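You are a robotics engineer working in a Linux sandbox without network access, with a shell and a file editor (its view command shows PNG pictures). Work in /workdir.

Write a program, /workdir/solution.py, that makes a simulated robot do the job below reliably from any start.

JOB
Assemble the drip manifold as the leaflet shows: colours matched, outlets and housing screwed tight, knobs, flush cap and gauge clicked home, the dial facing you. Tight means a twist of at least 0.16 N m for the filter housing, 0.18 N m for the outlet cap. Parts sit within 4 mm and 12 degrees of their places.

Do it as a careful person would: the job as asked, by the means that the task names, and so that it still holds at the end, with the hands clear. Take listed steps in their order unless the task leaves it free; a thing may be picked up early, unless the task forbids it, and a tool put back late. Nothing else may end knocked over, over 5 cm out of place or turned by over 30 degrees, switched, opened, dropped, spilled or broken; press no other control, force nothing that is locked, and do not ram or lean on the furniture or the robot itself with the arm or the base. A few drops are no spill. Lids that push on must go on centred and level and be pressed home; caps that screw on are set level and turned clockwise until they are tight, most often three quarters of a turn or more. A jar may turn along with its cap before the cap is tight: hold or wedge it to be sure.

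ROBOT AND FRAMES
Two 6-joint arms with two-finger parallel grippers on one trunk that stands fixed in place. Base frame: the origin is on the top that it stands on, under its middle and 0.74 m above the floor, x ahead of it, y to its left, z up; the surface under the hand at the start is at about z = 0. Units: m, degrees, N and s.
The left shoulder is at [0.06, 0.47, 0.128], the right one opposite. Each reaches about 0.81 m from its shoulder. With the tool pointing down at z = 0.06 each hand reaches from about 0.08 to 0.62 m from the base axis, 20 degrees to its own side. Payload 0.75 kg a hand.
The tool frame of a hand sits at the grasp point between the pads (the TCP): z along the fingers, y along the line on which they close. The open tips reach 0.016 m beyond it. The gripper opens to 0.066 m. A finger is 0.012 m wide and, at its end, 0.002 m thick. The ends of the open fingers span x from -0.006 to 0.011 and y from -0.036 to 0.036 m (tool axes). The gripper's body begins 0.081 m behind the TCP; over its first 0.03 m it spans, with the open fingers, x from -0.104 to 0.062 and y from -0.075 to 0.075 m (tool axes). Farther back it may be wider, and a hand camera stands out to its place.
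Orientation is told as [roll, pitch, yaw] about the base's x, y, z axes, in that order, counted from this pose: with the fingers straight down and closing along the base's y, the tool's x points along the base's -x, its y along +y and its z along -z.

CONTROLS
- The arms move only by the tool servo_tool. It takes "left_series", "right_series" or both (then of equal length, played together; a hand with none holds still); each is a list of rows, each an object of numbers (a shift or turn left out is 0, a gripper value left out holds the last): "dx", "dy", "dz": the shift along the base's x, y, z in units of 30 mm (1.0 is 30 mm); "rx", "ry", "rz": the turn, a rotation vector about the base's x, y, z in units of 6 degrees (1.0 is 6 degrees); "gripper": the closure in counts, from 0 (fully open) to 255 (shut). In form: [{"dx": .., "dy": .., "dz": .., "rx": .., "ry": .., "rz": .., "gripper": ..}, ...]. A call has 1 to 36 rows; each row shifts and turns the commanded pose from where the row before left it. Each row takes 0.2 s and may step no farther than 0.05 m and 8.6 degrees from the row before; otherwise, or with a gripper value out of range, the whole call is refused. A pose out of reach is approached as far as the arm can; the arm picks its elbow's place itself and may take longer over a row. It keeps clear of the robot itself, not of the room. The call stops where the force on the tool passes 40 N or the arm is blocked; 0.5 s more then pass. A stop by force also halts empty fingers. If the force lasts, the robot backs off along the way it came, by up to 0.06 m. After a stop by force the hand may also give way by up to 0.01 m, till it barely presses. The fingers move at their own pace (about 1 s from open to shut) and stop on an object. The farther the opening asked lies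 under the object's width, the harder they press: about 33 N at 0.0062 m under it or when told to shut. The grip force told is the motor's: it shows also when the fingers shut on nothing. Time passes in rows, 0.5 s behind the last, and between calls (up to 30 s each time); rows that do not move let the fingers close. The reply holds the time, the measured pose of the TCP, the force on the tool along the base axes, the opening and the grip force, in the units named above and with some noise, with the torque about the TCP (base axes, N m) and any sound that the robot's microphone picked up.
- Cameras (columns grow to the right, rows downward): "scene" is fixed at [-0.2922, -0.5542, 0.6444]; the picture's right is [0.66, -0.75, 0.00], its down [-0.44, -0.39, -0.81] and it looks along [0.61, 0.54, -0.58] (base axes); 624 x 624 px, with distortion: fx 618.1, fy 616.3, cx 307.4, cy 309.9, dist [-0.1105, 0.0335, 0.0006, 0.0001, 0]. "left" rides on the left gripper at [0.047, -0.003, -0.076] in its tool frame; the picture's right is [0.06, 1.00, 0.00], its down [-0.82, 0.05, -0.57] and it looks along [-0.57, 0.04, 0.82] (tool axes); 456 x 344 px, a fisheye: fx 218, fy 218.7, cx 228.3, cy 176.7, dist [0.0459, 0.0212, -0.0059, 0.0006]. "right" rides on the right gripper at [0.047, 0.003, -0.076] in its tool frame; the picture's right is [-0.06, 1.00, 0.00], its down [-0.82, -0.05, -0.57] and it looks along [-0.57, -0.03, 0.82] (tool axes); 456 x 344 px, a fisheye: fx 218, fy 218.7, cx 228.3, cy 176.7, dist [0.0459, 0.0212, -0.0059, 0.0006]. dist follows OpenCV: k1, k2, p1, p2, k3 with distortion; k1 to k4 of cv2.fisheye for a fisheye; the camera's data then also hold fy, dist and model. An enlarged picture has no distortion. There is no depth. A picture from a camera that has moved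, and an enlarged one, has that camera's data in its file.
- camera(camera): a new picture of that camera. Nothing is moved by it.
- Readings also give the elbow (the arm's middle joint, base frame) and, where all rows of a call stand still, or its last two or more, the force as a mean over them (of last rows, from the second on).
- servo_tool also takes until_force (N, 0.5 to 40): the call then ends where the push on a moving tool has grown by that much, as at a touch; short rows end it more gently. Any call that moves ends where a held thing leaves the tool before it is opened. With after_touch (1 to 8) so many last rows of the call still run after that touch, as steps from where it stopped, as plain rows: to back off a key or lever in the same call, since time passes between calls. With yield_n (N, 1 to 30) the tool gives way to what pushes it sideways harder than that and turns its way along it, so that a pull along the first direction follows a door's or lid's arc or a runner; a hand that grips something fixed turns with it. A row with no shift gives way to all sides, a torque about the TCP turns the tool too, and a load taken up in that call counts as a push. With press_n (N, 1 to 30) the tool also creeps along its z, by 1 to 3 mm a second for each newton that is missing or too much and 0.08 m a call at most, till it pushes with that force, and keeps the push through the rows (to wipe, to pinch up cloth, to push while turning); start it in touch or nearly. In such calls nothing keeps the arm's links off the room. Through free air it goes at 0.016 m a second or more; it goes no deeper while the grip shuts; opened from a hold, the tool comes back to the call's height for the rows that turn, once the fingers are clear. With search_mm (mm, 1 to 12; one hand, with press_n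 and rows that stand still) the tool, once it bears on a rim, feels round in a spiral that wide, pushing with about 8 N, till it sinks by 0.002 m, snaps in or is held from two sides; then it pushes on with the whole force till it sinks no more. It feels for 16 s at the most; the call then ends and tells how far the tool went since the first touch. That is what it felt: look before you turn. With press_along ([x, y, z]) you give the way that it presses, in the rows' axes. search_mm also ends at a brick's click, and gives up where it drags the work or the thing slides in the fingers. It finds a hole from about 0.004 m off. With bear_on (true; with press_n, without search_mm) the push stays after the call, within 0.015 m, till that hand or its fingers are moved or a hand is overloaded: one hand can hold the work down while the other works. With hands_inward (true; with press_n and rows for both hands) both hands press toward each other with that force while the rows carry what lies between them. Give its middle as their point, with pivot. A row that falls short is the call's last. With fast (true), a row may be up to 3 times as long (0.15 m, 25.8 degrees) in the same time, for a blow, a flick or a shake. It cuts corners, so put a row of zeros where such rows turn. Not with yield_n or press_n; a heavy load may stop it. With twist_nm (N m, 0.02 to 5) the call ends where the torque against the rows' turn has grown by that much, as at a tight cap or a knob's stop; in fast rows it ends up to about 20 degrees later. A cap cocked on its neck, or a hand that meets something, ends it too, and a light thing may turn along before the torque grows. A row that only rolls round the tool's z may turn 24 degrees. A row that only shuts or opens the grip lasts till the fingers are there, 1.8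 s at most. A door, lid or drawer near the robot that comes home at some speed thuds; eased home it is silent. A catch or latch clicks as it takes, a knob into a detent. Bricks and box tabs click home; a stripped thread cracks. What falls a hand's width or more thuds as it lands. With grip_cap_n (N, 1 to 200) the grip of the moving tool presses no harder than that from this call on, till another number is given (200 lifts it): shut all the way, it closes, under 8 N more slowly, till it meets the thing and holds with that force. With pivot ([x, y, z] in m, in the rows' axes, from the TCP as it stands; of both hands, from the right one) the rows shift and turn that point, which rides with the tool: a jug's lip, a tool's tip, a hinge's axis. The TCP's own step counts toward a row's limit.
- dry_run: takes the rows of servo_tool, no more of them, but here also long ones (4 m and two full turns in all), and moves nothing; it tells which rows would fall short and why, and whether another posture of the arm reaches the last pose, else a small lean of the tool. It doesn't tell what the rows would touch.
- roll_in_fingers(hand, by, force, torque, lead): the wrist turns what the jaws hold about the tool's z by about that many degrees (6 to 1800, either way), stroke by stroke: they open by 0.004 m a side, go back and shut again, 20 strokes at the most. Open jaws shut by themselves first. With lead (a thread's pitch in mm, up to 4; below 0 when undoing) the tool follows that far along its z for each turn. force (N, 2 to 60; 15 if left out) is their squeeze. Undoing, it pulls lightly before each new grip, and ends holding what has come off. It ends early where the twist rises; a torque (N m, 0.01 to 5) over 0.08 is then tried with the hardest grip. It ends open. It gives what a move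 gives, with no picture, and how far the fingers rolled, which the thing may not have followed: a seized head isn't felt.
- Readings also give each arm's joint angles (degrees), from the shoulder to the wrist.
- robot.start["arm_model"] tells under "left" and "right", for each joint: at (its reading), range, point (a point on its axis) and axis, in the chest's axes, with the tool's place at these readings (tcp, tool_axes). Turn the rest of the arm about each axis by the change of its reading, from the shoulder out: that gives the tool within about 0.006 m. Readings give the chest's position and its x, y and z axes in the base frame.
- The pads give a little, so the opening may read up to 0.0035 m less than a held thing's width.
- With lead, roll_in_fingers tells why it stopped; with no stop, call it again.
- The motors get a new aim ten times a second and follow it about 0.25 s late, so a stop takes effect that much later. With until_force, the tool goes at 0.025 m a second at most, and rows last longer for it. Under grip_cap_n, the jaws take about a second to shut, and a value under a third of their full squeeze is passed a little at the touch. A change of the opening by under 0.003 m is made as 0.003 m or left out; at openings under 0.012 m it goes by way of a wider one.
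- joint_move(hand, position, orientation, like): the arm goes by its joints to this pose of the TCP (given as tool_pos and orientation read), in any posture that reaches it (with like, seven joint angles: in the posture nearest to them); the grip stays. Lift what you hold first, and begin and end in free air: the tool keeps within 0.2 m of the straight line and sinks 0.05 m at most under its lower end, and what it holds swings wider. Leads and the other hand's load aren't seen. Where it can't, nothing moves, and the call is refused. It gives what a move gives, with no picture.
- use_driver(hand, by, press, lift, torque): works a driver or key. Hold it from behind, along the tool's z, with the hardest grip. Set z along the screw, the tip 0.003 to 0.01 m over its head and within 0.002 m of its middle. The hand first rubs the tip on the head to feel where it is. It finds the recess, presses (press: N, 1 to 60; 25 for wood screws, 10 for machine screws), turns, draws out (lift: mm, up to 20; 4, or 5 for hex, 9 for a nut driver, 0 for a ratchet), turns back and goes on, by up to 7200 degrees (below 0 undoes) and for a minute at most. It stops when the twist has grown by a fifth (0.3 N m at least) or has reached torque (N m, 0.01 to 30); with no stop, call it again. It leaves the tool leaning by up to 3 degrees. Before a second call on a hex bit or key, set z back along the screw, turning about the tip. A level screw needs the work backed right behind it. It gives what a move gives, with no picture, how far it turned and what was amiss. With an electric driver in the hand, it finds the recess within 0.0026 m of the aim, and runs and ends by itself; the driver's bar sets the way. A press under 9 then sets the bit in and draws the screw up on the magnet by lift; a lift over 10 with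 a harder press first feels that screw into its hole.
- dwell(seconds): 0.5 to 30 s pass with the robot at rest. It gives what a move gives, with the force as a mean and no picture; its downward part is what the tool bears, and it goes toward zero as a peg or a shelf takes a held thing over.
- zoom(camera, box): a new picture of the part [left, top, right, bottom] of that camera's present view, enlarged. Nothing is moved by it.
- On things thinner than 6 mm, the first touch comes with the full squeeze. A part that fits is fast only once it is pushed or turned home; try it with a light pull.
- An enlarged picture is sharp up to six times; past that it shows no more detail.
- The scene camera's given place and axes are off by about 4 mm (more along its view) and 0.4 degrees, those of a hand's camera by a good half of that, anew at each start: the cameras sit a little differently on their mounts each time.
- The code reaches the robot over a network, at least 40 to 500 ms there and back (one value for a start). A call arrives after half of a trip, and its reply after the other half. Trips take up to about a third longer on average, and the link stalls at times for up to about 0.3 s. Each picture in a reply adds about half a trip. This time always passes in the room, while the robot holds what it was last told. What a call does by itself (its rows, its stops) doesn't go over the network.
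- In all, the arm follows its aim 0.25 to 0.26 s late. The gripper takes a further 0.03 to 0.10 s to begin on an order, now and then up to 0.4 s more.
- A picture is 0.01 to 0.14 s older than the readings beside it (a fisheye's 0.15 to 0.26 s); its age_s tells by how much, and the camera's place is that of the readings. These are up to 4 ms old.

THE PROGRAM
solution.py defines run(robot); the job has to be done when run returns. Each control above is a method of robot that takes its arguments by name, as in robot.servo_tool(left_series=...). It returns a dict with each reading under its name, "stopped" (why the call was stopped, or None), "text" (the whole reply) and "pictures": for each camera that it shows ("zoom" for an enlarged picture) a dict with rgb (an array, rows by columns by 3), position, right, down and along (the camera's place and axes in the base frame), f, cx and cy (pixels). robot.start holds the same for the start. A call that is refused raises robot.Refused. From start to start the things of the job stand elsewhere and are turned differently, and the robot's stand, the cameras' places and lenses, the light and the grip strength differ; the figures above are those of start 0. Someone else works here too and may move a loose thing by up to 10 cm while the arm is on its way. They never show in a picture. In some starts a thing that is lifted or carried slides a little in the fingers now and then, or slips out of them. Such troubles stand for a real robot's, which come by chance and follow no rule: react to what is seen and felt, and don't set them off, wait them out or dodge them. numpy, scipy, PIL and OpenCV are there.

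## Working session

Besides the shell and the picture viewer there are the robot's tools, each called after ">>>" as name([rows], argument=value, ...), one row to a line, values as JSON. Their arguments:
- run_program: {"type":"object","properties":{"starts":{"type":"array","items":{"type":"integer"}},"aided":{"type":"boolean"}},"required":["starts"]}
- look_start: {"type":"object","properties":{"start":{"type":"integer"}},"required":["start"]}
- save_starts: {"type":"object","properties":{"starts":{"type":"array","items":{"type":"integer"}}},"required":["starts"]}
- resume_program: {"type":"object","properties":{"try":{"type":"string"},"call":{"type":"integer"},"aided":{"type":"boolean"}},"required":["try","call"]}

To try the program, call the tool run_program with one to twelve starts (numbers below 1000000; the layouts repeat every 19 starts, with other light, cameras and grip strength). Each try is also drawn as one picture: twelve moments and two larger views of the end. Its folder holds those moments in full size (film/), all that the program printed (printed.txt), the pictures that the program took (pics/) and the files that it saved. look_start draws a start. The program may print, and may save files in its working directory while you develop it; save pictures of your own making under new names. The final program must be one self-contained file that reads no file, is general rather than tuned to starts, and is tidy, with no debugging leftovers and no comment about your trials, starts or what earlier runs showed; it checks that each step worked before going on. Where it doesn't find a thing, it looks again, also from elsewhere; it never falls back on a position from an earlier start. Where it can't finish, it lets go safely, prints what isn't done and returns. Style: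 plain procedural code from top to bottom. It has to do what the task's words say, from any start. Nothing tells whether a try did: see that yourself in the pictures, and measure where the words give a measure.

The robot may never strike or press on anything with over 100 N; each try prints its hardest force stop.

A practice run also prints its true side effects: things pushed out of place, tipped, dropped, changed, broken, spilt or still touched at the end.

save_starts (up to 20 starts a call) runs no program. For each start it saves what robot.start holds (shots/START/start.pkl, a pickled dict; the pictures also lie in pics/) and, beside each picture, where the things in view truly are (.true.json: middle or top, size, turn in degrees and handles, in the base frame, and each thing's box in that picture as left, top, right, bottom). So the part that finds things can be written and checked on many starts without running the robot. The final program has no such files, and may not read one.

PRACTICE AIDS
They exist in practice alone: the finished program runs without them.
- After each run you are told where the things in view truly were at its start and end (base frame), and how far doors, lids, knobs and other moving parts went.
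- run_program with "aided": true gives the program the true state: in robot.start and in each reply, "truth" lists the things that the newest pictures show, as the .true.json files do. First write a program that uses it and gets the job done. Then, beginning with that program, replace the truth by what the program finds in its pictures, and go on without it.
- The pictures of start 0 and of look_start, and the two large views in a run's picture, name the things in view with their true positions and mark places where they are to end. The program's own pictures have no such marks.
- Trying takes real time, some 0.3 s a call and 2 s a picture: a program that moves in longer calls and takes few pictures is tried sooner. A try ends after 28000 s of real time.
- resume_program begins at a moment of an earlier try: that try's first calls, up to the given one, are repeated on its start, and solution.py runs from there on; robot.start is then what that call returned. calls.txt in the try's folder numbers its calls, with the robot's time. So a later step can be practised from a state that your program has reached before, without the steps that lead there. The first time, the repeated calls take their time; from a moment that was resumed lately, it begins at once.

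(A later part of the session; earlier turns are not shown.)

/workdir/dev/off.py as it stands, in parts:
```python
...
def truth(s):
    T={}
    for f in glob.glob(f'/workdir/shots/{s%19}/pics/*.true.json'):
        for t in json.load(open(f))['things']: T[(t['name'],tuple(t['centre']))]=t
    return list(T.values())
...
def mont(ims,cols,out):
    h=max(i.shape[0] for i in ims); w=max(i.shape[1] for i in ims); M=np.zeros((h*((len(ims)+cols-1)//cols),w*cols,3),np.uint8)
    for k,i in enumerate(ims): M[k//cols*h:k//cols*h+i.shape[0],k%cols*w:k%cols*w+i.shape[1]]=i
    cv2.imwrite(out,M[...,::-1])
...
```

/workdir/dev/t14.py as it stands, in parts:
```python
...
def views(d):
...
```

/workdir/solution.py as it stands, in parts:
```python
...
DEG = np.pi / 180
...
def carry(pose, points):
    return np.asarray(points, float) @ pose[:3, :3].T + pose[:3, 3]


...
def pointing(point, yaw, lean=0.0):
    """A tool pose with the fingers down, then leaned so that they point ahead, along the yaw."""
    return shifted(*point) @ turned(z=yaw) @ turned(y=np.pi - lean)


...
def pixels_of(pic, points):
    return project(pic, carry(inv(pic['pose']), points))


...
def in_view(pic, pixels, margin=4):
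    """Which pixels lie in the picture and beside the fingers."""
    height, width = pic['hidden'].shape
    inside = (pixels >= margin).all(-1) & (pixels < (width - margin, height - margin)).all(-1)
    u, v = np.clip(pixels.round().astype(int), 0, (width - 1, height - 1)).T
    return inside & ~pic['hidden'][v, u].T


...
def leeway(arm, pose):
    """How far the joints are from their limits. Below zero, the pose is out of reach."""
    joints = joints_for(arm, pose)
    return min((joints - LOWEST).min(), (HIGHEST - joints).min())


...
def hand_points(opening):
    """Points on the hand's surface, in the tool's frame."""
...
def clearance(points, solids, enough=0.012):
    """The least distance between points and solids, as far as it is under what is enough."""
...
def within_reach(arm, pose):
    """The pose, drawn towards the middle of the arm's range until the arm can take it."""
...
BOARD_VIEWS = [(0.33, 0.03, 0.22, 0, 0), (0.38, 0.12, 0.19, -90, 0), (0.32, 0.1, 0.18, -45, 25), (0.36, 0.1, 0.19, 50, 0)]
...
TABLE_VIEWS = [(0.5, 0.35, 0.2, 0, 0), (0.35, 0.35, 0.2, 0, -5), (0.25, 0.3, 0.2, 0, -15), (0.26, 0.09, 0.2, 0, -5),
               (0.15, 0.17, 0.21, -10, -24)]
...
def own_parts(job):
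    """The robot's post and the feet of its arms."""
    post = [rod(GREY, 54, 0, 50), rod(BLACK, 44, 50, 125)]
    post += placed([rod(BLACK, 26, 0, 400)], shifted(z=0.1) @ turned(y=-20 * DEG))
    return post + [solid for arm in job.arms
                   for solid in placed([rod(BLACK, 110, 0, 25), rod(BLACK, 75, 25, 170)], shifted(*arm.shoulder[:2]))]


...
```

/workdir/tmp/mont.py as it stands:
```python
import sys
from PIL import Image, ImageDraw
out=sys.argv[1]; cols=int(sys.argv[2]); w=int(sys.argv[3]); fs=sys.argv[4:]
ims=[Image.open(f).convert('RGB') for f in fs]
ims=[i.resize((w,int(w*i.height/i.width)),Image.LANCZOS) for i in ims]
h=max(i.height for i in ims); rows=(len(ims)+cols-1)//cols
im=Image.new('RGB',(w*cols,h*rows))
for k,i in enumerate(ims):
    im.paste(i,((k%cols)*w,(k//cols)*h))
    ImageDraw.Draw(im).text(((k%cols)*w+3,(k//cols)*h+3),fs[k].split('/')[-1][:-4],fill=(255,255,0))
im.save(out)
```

View /workdir/tmp/a.png

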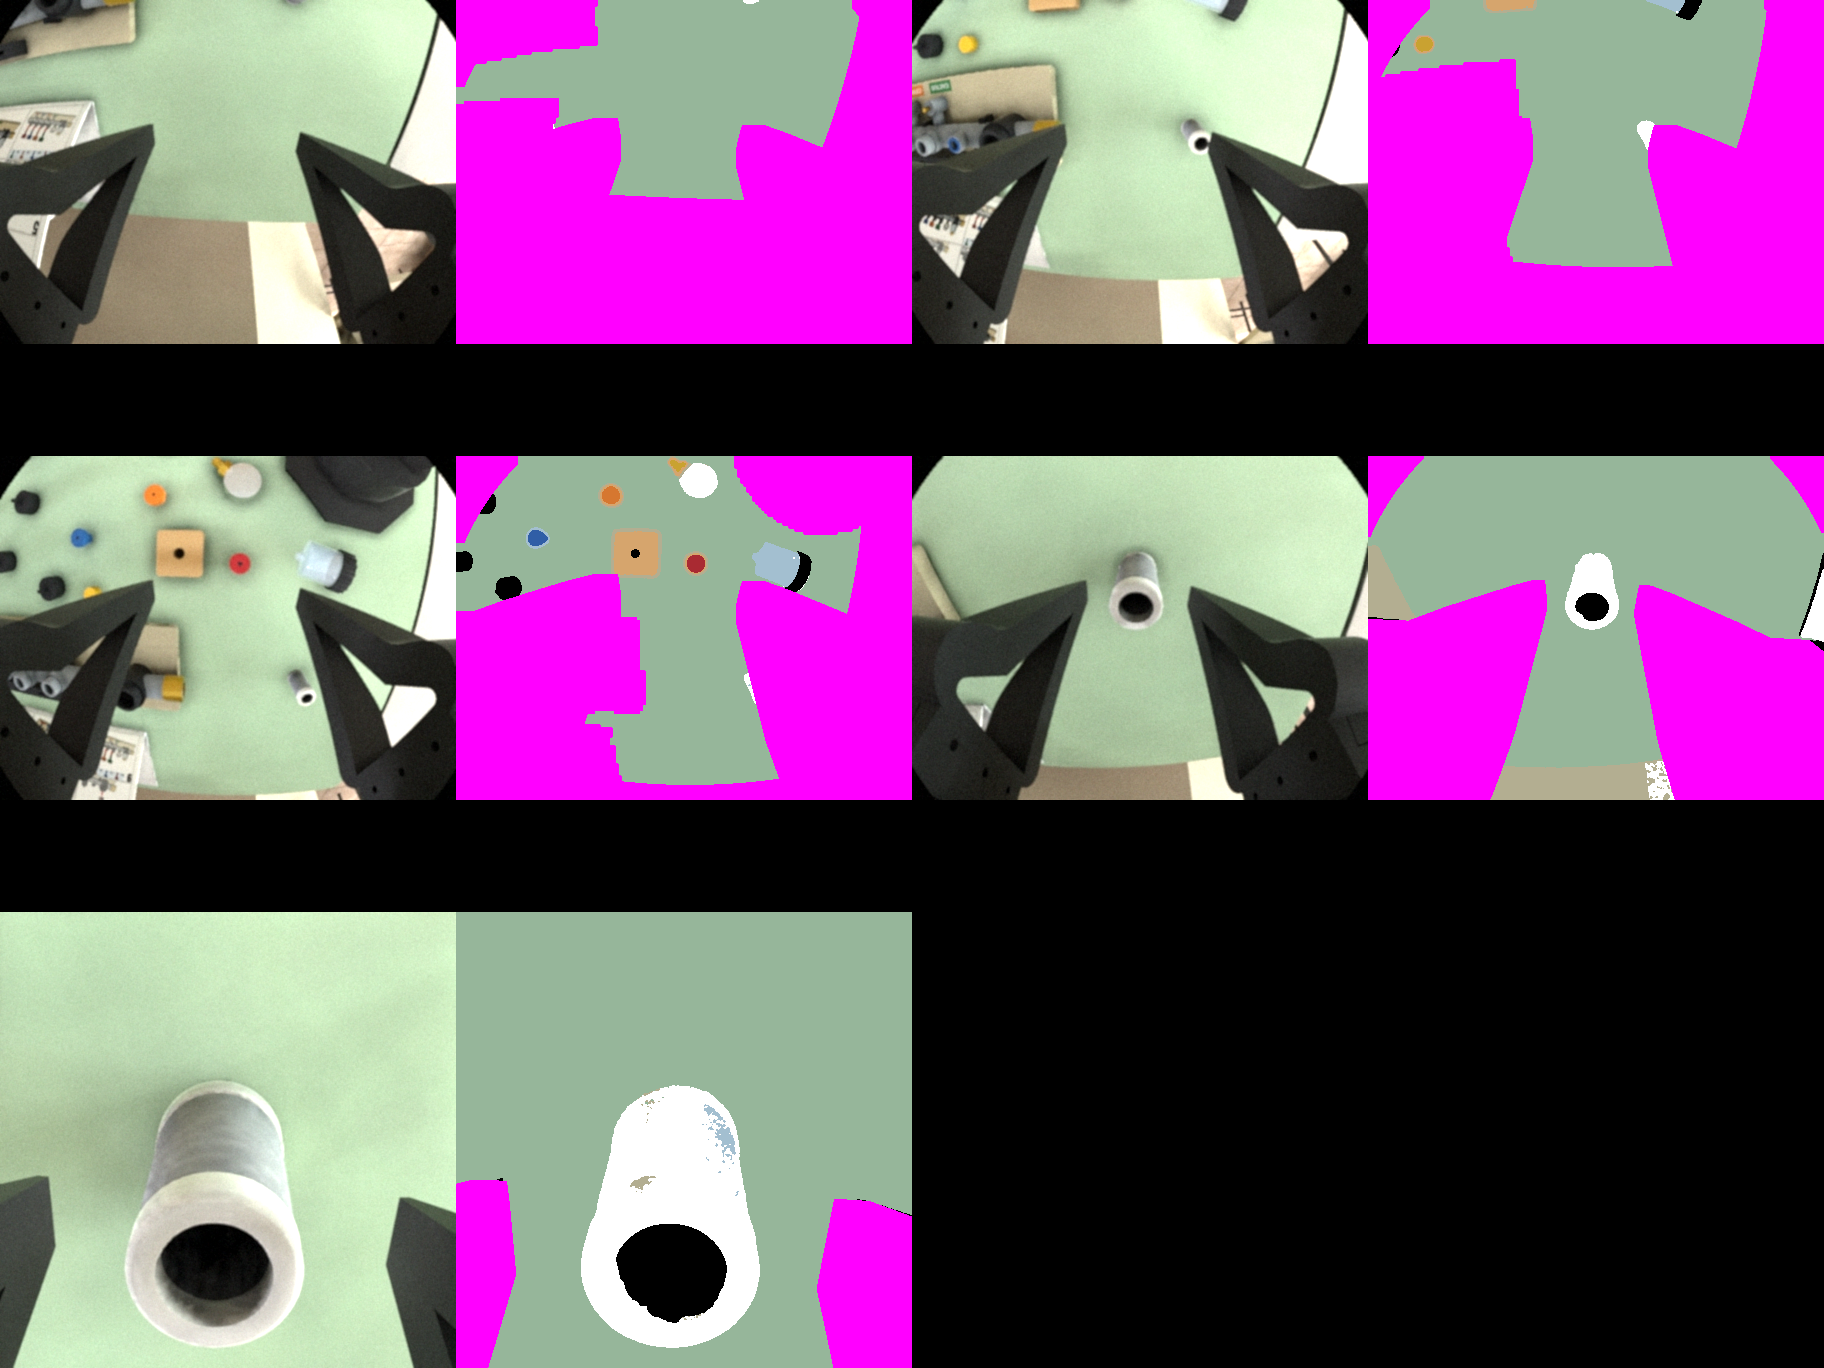

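```bash
cd /workdir/dev; cat > t31.py <<'EOF'
from t14 import *
import matplotlib; matplotlib.use('Agg')
EOF
python -c "import matplotlib" 2>&1; cat > t31.py <<'EOF'
from t14 import *
import solution
job,V=views('033_start25')
G=np.moveaxis(np.mgrid[0.0:0.66:0.01,-0.56:0.565:0.01],0,-1)
hid={a.hand:[p for b,p in V if b is a][0] for a in job.arms}
ball=np.array([(0,0,0.06),(.018,0,0),(-.018,0,0),(0,.018,0),(0,-.018,0),(0,0,.02)])
for h in hid: hid[h]=dict(hid[h],hidden=cv2.dilate(hid[h]['hidden'].astype(np.uint8),np.ones((13,13),np.uint8))>0)
P=np.concatenate([G,0*G[...,:1]],-1).reshape(-1,3)
def cover(arm,v):
    x,y,z,yaw,lean=v; tool=pointing((x,y*arm.side,z),yaw*arm.side*DEG,lean*DEG); t2=within_reach(arm,tool)
    pic=dict(hid[arm.hand],pose=t2@arm.mount); ok=np.ones(len(P),bool)
    for b in ball: ok&=in_view(pic,pixels_of(pic,P+b),6)
    d=norm(P-pic['pose'][:3,3],axis=1)
    return ok*np.clip((0.5-d)/0.15,0,1), norm(t2-tool)
def draw(C,f):
    im=cv2.applyColorMap(np.clip(C.reshape(G.shape[:2])[::-1,::-1]*60,0,255).astype(np.uint8),cv2.COLORMAP_JET); im=cv2.resize(im,None,fx=8,fy=8,interpolation=cv2.INTER_NEAREST)
    for s in range(19):
        for t in truth(s):
            cv2.circle(im,(int((0.565-t['centre'][1])*800),int((0.655-t['centre'][0])*800)),3,(255,255,255) if t['name'] in N else (0,0,0),-1)
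    return im[...,::-1]
if __name__=='__main__':
    C=sum(cover(a,v)[0] for a in job.arms for v in BOARD_VIEWS+TABLE_VIEWS)
    ims=[draw(C,0)]
    # greedy
    cands=[(x,y,.2,yaw,lean) for x in (.15,.2,.26,.32,.38,.44,.5,.56) for y in (0.04,.12,.2,.28,.36,.44,.5) for yaw in (-60,-30,0,30,60) for lean in (-20,-10,0,15)]
    def safe(v):
        a=job.arms[0]; t=pointing((v[0],v[1],v[2]),v[3]*DEG,v[4]*DEG); pts=carry(t,hand_points(.066))
        lf=(pts[:,0]>.47+.4*pts[:,2]-.03)&(abs(pts[:,1])<.36)&(pts[:,2]<.32)
        return leeway(a,t)>3*DEG and not lf.any() and clearance(pts,own_parts(job),.04)>=.04
    cands=[v for v in cands if safe(v)]; print(len(cands))
    CC=[sum(cover(a,v)[0] for a in job.arms) for v in cands]
    W=(P[:,0]>.04)&(P[:,0]<.58)&(abs(P[:,1])<.52)&~((P[:,0]>.34)&(abs(P[:,1])<.2))&(np.hypot(P[:,0]-.06,abs(P[:,1])-.47)>.12)&(np.hypot(P[:,0],P[:,1])>.07)
    base=sum(cover(a,v)[0] for a in job.arms for v in BOARD_VIEWS)
    def val(C): return (W*(1-0.3**C)).sum()/W.sum()
    print('now',val(C))
    for n in (5,7):
        S=[]
        for k in range(n): S.append(max(range(len(cands)),key=lambda i:val(base+sum(CC[j] for j in S)+CC[i])))
        for r in range(3):
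            for k in range(n): rest=base+sum(CC[j] for m,j in enumerate(S) if m!=k); S[k]=max(range(len(cands)),key=lambda i:val(rest+CC[i]))
        C=base+sum(CC[j] for j in S); print(n,val(C),[cands[j] for j in S]); ims.append(draw(C,0))
    mont(ims,2,'/workdir/tmp/a.png')
EOF
time python t31.py
```

```text
Traceback (most recent call last):
  File "<string>", line 1, in <module>
    import matplotlib
ModuleNotFoundError: No module named 'matplotlib'
758
now 0.8400362356809453
5 0.9532456303003398 [(0.15, 0.28, 0.2, 30, -20), (0.32, 0.5, 0.2, -30, -20), (0.26, 0.36, 0.2, 0, -20), (0.32, 0.44, 0.2, 0, -20), (0.15, 0.2, 0.2, 0, -10)]
7 0.9826561980123092 [(0.2, 0.2, 0.2, 30, -20), (0.32, 0.44, 0.2, -30, -20), (0.15, 0.12, 0.2, 0, -10), (0.32, 0.44, 0.2, 0, -20), (0.15, 0.28, 0.2, 0, -10), (0.44, 0.36, 0.2, 60, -10), (0.38, 0.5, 0.2, -30, -20)]
real	0m10.621s
user	0m10.643s
sys	0m0.135s
```

View /workdir/tmp/a.png

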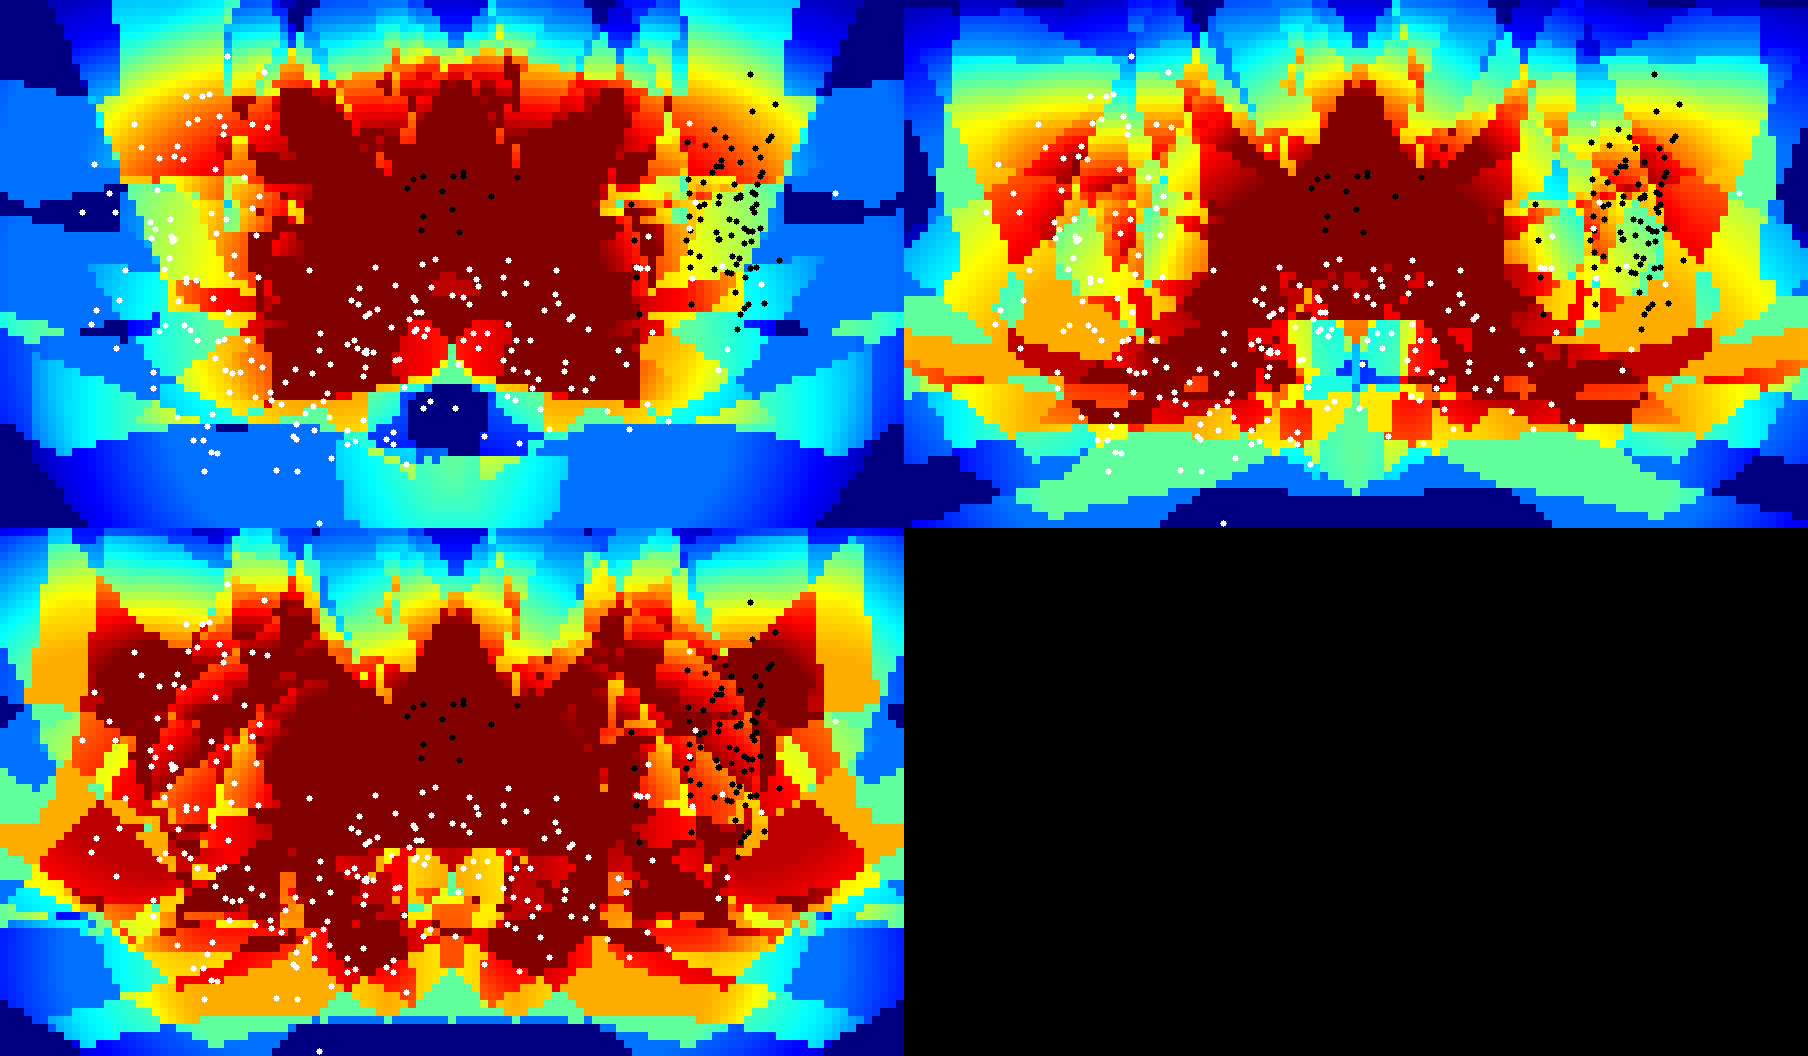

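```bash
cd /workdir; for d in runs/032_* runs/033_*; do if grep -q 'STEP 12' $d/dev.txt; then echo == $d; awk '/STEP 12/{f=1} /STEP 13/{f=0} f' $d/dev.txt | grep -E 'TAKE|shut|in hand|dip|sunk|scrib|check|TROUBLE' | head -14 | cut -c1-170; fi; done
```

```text
== runs/032_start0
#537 TAKE None screen left [ 0.23  0.16 -0.  ] cost 0.01 tilts 0.00 0.00 room 12.00 t 1160.90
#544 shut t 1177.20 F [ 0.11 -0.46  6.37] T [0.38 0.2  0.04] open 24.80 32.90
#546 in hand [-1.28  0.03  0.57  0.03 -0.34 -0.02] match 0.86 133
#550 in hand [-1.23  0.01  0.54  0.02 -0.63 -0.02] match 0.73 130
#553 dip [-0.29  0.66 12.87] aim 13.20 t 1194.30 F [-0.5  0.3  4.2] T [ 0.24  0.2  -0.04] open 24.80 33.10
#554 dip [-0.57  0.68  8.5 ] aim 9.20 t 1195.50 F [-1.3  1.1  3.5] T [0.22 0.18 0.  ] open 24.80 32.80
#555 dip [-0.96  0.89  2.45] aim 3.20 t 1196.80 F [-8.9  8.1  0.1] T [-0.33 -0.3   0.  ] open 24.80 33.50
#556 sunk [-0.96  0.8   2.35] t 1198.20 F [-9.8  8.6  4. ] T [-0.35 -0.39  0.06] open 24.80 33.20
#559 check 0.77 123 [-0.02 -0.03  2.02  0.1   0.19 -0.  ]
== runs/032_start1
#532 TAKE None screen left [0.19 0.26 0.  ] cost 0.09 tilts 0.00 0.00 room 12.00 t 1059.60
#539 shut t 1071.30 F [ 1.16 -0.71  7.5 ] T [0.14 0.33 0.03] open 24.60 33.30
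#541 in hand [-0.87 -0.04 -1.27 -0.32 -0.07 -0.15] match 0.85 125
#545 in hand [-1.35  0.05 -1.51 -0.24 -0.3  -0.15] match 0.85 145
#548 dip [-0.57  0.9  12.96] aim 13.62 t 1086.10 F [-7.   5.1 -0.3] T [0.03 0.01 0.01] open 24.60 33.40
#549 dip [-0.72  0.91  7.3 ] aim 9.62 t 1087.10 F [-11.    9.8  -2.4] T [-0.16 -0.2  -0.03] open 24.60 33.50
#550 dip [-1.19  0.83  2.34] aim 3.62 t 1088.30 F [-7.9  5.9  0.9] T [0.05 0.03 0.02] open 24.60 33.30
#551 sunk [-1.19  0.93  2.03] t 1089.30 F [-7.7  6.5  5.1] T [-0.07 -0.05  0.02] open 24.60 33.00
#554 check 0.79 120 [-0.11  0.    2.15  0.02 -0.01 -0.  ]
== runs/032_start2
#592 TAKE None screen left [ 0.31 -0.07  0.  ] cost 0.62 tilts 7.50 7.50 room 12.00 t 1299.70
#599 shut t 1315.60 F [ 2.42 -6.09  6.44] T [0.36 0.23 0.04] open 24.60 33.00
#601 in hand [ 1.02  0.15 -0.07  0.18  1.7  -0.11] match 0.74 142
#605 in hand [ 1.02  0.16  0.55  0.08  0.06 -0.09] match 0.84 179
#607 dip [-0.27  0.86 15.74] aim 13.90 t 1329.70 F [-8.6  6.6  1.4] T [-0.21 -0.24 -0.01] open 24.60 32.50
#608 dip [-1.17  0.88  9.53] aim 9.90 t 1330.80 F [-4.7  4.4  0.1] T [-0.17 -0.1   0.01] open 24.60 33.10
#609 dip [-1.15  1.03  5.75] aim 5.90 t 1331.90 F [ 2.9 -3.5  7. ] T [0.13 0.35 0.03] open 24.60 33.40
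#610 sunk [-1.86  1.05  1.82] t 1333.20 F [-8.7  8.5  1.9] T [-0.4  -0.23 -0.08] open 24.60 32.50
#613 check 0.75 142 [-0.27  0.09  1.41 -0.45 -0.54  0.  ]
== runs/032_start4
#536 TAKE None screen left [0.47 0.35 0.  ] cost 0.03 tilts 0.00 0.00 room 12.00 t 1001.20
#543 shut t 1011.80 F [ 2.76 -1.45  6.15] T [ 0.17  0.21 -0.05] open 24.30 32.50
#545 in hand [-0.01  0.87  0.8   0.28 -0.01 -0.16] match 0.84 119
#549 in hand [ 0.28  0.91  0.34  0.18 -0.14 -0.17] match 0.77 134
#551 dip [-0.94  0.2  11.55] aim 13.20 t 1024.00 F [-12.    9.8  -3.8] T [-0.2  -0.27  0.01] open 24.20 32.70
#552 dip [-1.33  0.31  8.74] aim 9.20 t 1025.00 F [-8.6  6.4 -0.6] T [-0.15 -0.21  0.03] open 24.20 32.70
#553 dip [-1.15  0.24  4.71] aim 3.20 t 1026.10 F [ 2.  -3.   6.6] T [ 0.17  0.18 -0.01] open 24.20 33.20
#554 sunk [-1.34  0.45  2.61] t 1027.10 F [-6.6  4.3  2.8] T [-0.33 -0.32  0.05] open 24.20 33.40
#557 check 0.77 114 [-0.19  0.07  1.53 -0.19 -0.39  0.  ]
== runs/033_start22
#585 TAKE None screen left [ 0.2   0.23 -0.  ] cost 0.02 tilts 0.00 0.00 room 12.00 t 1336.30
#592 shut t 1350.90 F [ 0.42 -0.41  4.9 ] T [0.   0.06 0.06] open 23.70 33.00
#594 in hand [-0.31  0.27 -1.48  0.07  0.13 -0.13] match 0.87 135
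#598 in hand [-0.68  0.26 -0.94  0.03  0.24 -0.13] match 0.79 125
#599 dip [-0.29  0.2  13.89] aim 13.20 t 1363.70 F [-6.   5.8  2.5] T [-0.19  0.01 -0.01] open 23.50 32.80
#600 dip [0.07 0.83 9.01] aim 9.20 t 1365.00 F [-0.1  0.7  4. ] T [0.04 0.09 0.03] open 23.50 33.40
#601 dip [-0.55  1.03  2.73] aim 3.20 t 1366.50 F [-0.6  1.5  1.8] T [0.03 0.04 0.01] open 23.50 32.90
#602 sunk [-1.03  1.11  0.21] t 1368.10 F [-1.7  2.1  6.8] T [-0.16 -0.09  0.  ] open 23.50 33.20
#605 check 0.84 122 [ 0.03  0.05 -0.29 -0.12  0.12 -0.  ]
== runs/033_start25
#813 TROUBLE there is no way to take the screen
#817 TROUBLE there is no way to take the screen
#821 TROUBLE there is no way to take the screen
#825 TROUBLE there is no way to take the screen
#829 TROUBLE there is no way to take the screen
#833 TROUBLE there is no way to take the screen
#837 TROUBLE there is no way to take the screen
#841 TROUBLE there is no way to take the screen
#845 TROUBLE there is no way to take the screen
#849 TROUBLE there is no way to take the screen
#853 TROUBLE there is no way to take the screen
#857 TROUBLE there is no way to take the screen
== runs/033_start27
#544 TAKE None screen left [ 0.22  0.16 -0.  ] cost 0.04 tilts 0.00 0.00 room 12.00 t 1064.00
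#553 shut t 1078.80 F [ 0.39 -2.52  8.48] T [0.3  0.29 0.02] open 23.90 33.10
#555 in hand [-1.13  1.01 -1.06  0.15  0.37  0.07] match 0.83 130
#559 in hand [-1.11  0.95 -1.05  0.13  0.4   0.07] match 0.80 132
#560 dip [ 0.22  1.4  14.23] aim 13.49 t 1088.20 F [-1.2 -1.1  5.2] T [0.17 0.16 0.02] open 23.90 32.90
#561 dip [-0.18  1.18  7.39] aim 9.49 t 1089.20 F [-1.5  1.1  2.6] T [ 0.12  0.13 -0.02] open 23.90 33.30
#562 dip [-0.48  1.35  1.35] aim 3.49 t 1090.40 F [ 1.2 -1.9  5.8] T [0.15 0.21 0.01] open 23.90 32.70
#563 sunk [-0.5   1.15  0.45] t 1091.30 F [-6.6  6.   6.8] T [-0.21 -0.25 -0.04] open 23.90 32.90
#566 check 0.20 31 [-0.14 -1.16  6.27  3.12 -0.31 -0.  ]
#568 check 0.16 20 [-0.29 -0.13 -5.82  0.37 -0.85 -0.  ]
#568 TROUBLE the screen is not home
#570 TAKE None screen left [0.38 0.18 0.06] cost 0.02 tilts 0.00 0.00 room 12.00 t 1097.30
#578 shut t 1106.00 F [ 1.67 -1.71  4.8 ] T [0.25 0.14 0.02] open 0.00 24.10
#578 TROUBLE the fingers did not get hold of the screen
== runs/033_start28
#703 TAKE None screen left [ 0.26  0.04 -0.  ] cost 0.07 tilts 0.00 0.00 room 12.00 t 1237.00
#712 shut t 1251.70 F [ 0.63 -1.78  5.49] T [-0.07  0.09 -0.04] open 23.90 33.60
#714 in hand [ 1.54  0.52 -1.51  0.    0.02  0.08] match 0.83 128
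#718 in hand [ 1.78  0.46 -2.18  0.03 -0.07  0.08] match 0.73 120
#720 dip [-0.68  0.09 14.84] aim 13.20 t 1264.60 F [-10.4   7.    2.7] T [0.13 0.06 0.03] open 23.90 33.40
#721 dip [-0.62  0.03  8.1 ] aim 9.20 t 1265.50 F [-8.4  6.  -0.4] T [ 0.04 -0.07  0.03] open 23.90 33.20
#722 dip [-0.65 -0.03  3.48] aim 3.20 t 1266.70 F [-2.1  1.1  3.9] T [0.12 0.05 0.02] open 23.90 32.90
#723 sunk [-1.25  0.01  0.66] t 1267.70 F [-9.3  8.2  1.6] T [-0.19 -0.4   0.05] open 23.90 32.70
#726 check 0.19 28 [-0.11  0.48  6.3  -1.45 -0.3  -0.  ]
#728 check 0.18 25 [-0.11  0.17  8.36 -0.51 -0.34 -0.  ]
#728 TROUBLE the screen is not home
#730 TAKE None screen left [0.44 0.13 0.06] cost 0.04 tilts 0.00 0.00 room 12.00 t 1274.00
#736 shut t 1280.40 F [-2.85  1.88  2.48] T [-0.02  0.13  0.04] open 0.00 25.30
#736 TROUBLE the fingers did not get hold of the screen
== runs/033_start29
#629 TAKE None screen left [ 0.2  -0.01 -0.  ] cost 0.02 tilts 0.00 0.00 room 12.00 t 1336.00
#636 shut t 1350.30 F [-0.63 -0.66  6.56] T [-0.02 -0.11  0.  ] open 23.60 32.90
#638 in hand [ 0.33  0.65 -0.21  0.14  0.37 -0.17] match 0.79 125
#642 in hand [ 0.31  0.62 -0.27  0.16  0.46 -0.17] match 0.82 140
#643 dip [-1.    0.97 16.72] aim 18.37 t 1362.70 F [-0.9  0.8  4.3] T [0.16 0.18 0.02] open 23.60 33.10
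#644 dip [-0.9   1.18 14.33] aim 14.37 t 1364.00 F [-7.5  7.   1.9] T [-0.09  0.    0.02] open 23.60 33.00
#645 dip [-0.6   1.28 14.03] aim 10.37 t 1365.20 F [-12.2   9.8   3. ] T [-0.23 -0.11 -0.01] open 23.60 33.20
#646 scribbled [-2.19  1.38  5.64] t 1372.70 F [-4.7  3.1 -1.3] T [-0.13 -0.18 -0.02] open 23.60 33.50
#647 sunk [-2.49  1.59  0.4 ] t 1374.10 F [-14.6  12.8  -0.6] T [-0.32 -0.31 -0.05] open 23.60 32.90
#650 check 0.80 132 [-0.05  0.04 -0.15 -0.1   0.12  0.  ]
== runs/033_start31
#543 TAKE None screen left [0.51 0.23 0.  ] cost 0.58 tilts 7.50 7.50 room 12.00 t 1005.90
#550 shut t 1019.30 F [ 1.89 -1.71  5.47] T [0.   0.25 0.03] open 24.00 29.50
#552 in hand [-2.01  0.55 -3.19 -0.44 -0.15 -0.19] match 0.73 148
#556 in hand [-2.17  0.79 -3.18 -0.28 -0.21 -0.21] match 0.71 145
#559 dip [ 0.09  0.75 14.11] aim 13.20 t 1032.50 F [-14.4  15.2  -6.1] T [-0.28 -0.31 -0.02] open 24.00 28.80
#560 dip [0.05 0.62 8.65] aim 9.20 t 1033.60 F [-10.1  10.   -2. ] T [0.08 0.01 0.08] open 24.00 29.20
#561 dip [-0.1   0.89  2.91] aim 3.20 t 1034.80 F [-7.6  6.9 -0.9] T [0.09 0.08 0.01] open 24.00 29.00
#562 sunk [0.11 1.07 1.7 ] t 1036.00 F [-14.5  16.    2. ] T [-0.36 -0.32 -0.02] open 24.00 29.10
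#565 check 0.83 146 [ 0.02 -0.   -0.13 -0.05  0.18  0.  ]
== runs/033_start32
#642 TAKE None screen left [ 0.18  0.21 -0.  ] cost 0.07 tilts 0.00 0.00 room 12.00 t 1255.30
#649 shut t 1267.70 F [-0.39 -0.22  6.21] T [-0.04 -0.06  0.03] open 23.70 33.20
#651 in hand [-0.83  1.44 -0.93  0.29 -0.05 -0.32] match 0.83 131
#655 in hand [-0.66  1.43 -1.99  0.2  -0.21 -0.32] match 0.68 114
#657 dip [-1.03  1.24 15.35] aim 13.20 t 1282.00 F [ 1.7 -2.4  6.9] T [0.18 0.26 0.07] open 23.70 33.40
#658 dip [-0.02  0.87 14.15] aim 9.20 t 1283.10 F [ 1.1 -2.   8. ] T [0.16 0.24 0.06] open 23.70 33.00
#659 scribbled [-1.11  1.28  6.73] t 1290.50 F [-0.1  0.4  1.8] T [0.   0.26 0.03] open 23.70 32.80
#660 sunk [-1.2   1.59  2.2 ] t 1291.80 F [-6.5  4.8  1.3] T [0.09 0.14 0.04] open 23.70 32.90
#663 check 0.81 137 [ 0.05  0.08 -0.45 -0.01  0.25  0.  ]
```

```bash
cd /workdir; python tmp/mont.py tmp/a.png 4 456 $(for s in 27 28 22; do ls runs/033_start$s/ov/*hand_screen* | head -2; ls runs/033_start$s/ov/*check_screen* | head -2;  done)
```

```text
(no output)
```

View /workdir/tmp/a.png

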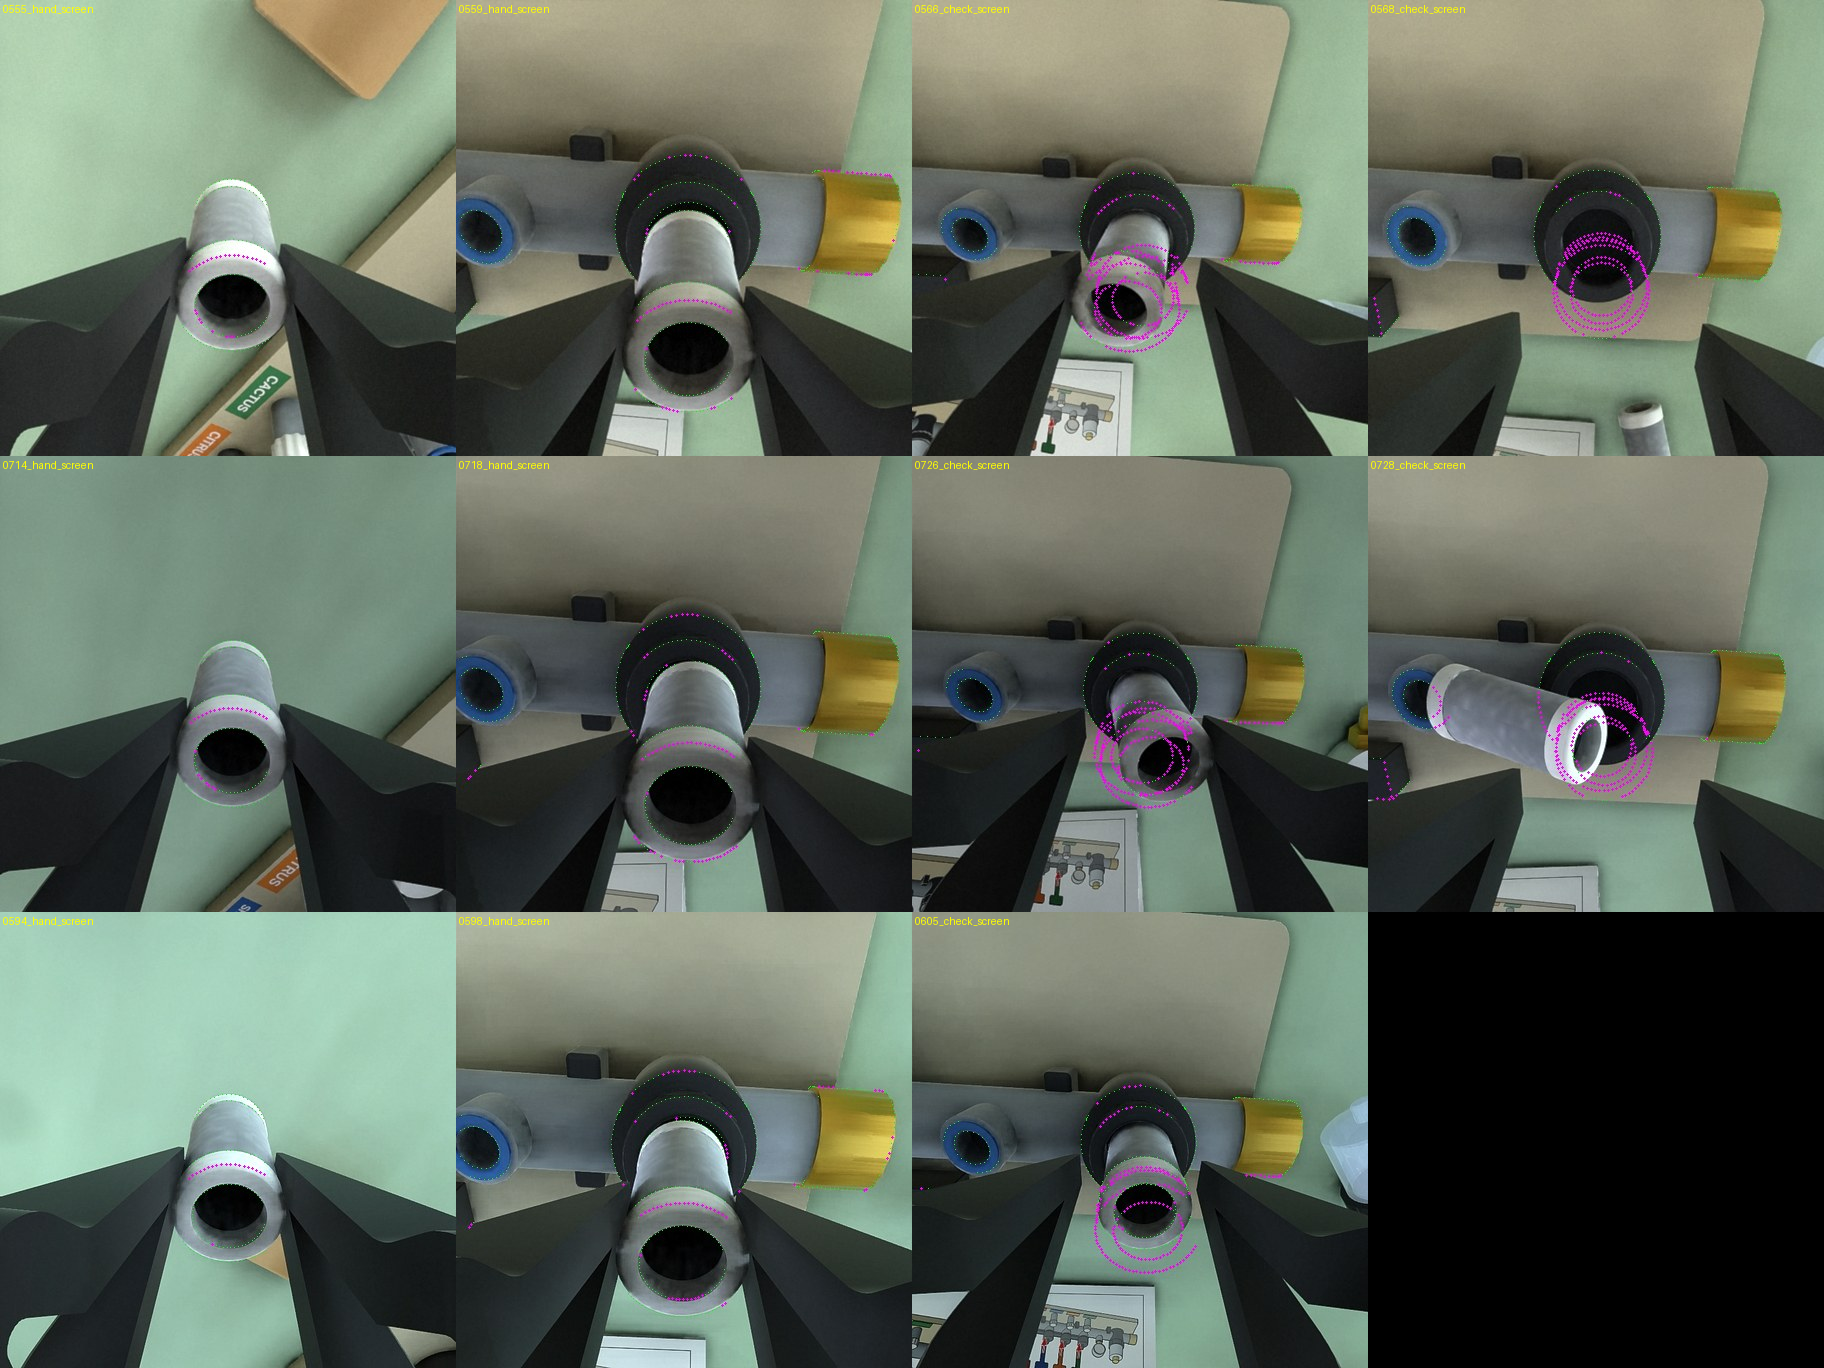

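```bash
cd /workdir/dev; python - <<'EOF'
import re
s=open('t31.py').read()
s=s.replace("for x in (.15,.2,.26,.32,.38,.44,.5,.56)","for x in (.12,.15,.2,.26,.32,.38,.44,.5,.56)").replace("for lean in (-20,-10,0,15)","for lean in (-25,-15,0)").replace("(P[:,0]>.04)","(P[:,0]>.0)").replace("for n in (5,7)","for n in (7,8)").replace("leeway(a,t)>3*DEG","leeway(a,t)>5*DEG")
open('t31.py','w').write(s)
EOF
python t31.py; python - <<'EOF'
from off import *
for s in range(19):
    T=truth(s); print(s,len(T),[(t['name'],t['centre']) for t in T if t['centre'][0]<.09 or abs(t['centre'][1])>.45 or t['centre'][0]>.55])
EOF
```

```text
587
now 0.8342032802533229
7 0.9791679969065313 [(0.2, 0.2, 0.2, 30, -25), (0.32, 0.44, 0.2, 0, -25), (0.26, 0.36, 0.2, -30, -25), (0.32, 0.5, 0.2, -30, -15), (0.2, 0.28, 0.2, 30, -25), (0.12, 0.04, 0.2, 0, -15), (0.38, 0.5, 0.2, -30, -25)]
8 0.9865071706456329 [(0.12, 0.28, 0.2, 30, -25), (0.32, 0.44, 0.2, 0, -25), (0.15, 0.28, 0.2, 0, -15), (0.32, 0.5, 0.2, -30, -25), (0.2, 0.2, 0.2, 30, -15), (0.15, 0.04, 0.2, 0, -25), (0.38, 0.5, 0.2, -30, -25), (0.38, 0.36, 0.2, -30, -25)]
0 16 []
1 16 [('flush cap', [0.564, 0.234, 0.008])]
2 16 [('valve knob', [0.413, -0.479, 0.008])]
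3 16 [('outlet cap', [0.089, 0.3, 0.021])]
4 16 [('flow insert', [0.074, 0.057, 0.013])]
5 16 [('outlet cap', [0.066, 0.309, 0.021])]
6 16 [('outlet cap', [0.067, 0.219, 0.021])]
7 16 []
8 16 [('flow insert', [0.088, 0.293, 0.013]), ('pressure gauge', [0.001, 0.166, 0.01])]
9 16 []
10 16 []
11 16 []
12 16 [('flow insert', [0.082, 0.15, 0.013])]
13 16 [('line marker', [0.562, -0.373, 0.056])]
14 16 [('flush cap', [0.066, 0.193, 0.008])]
15 16 []
16 16 []
17 16 [('filter housing', [0.585, 0.28, 0.025])]
18 16 [('filter housing', [0.39, 0.462, 0.025])]
```

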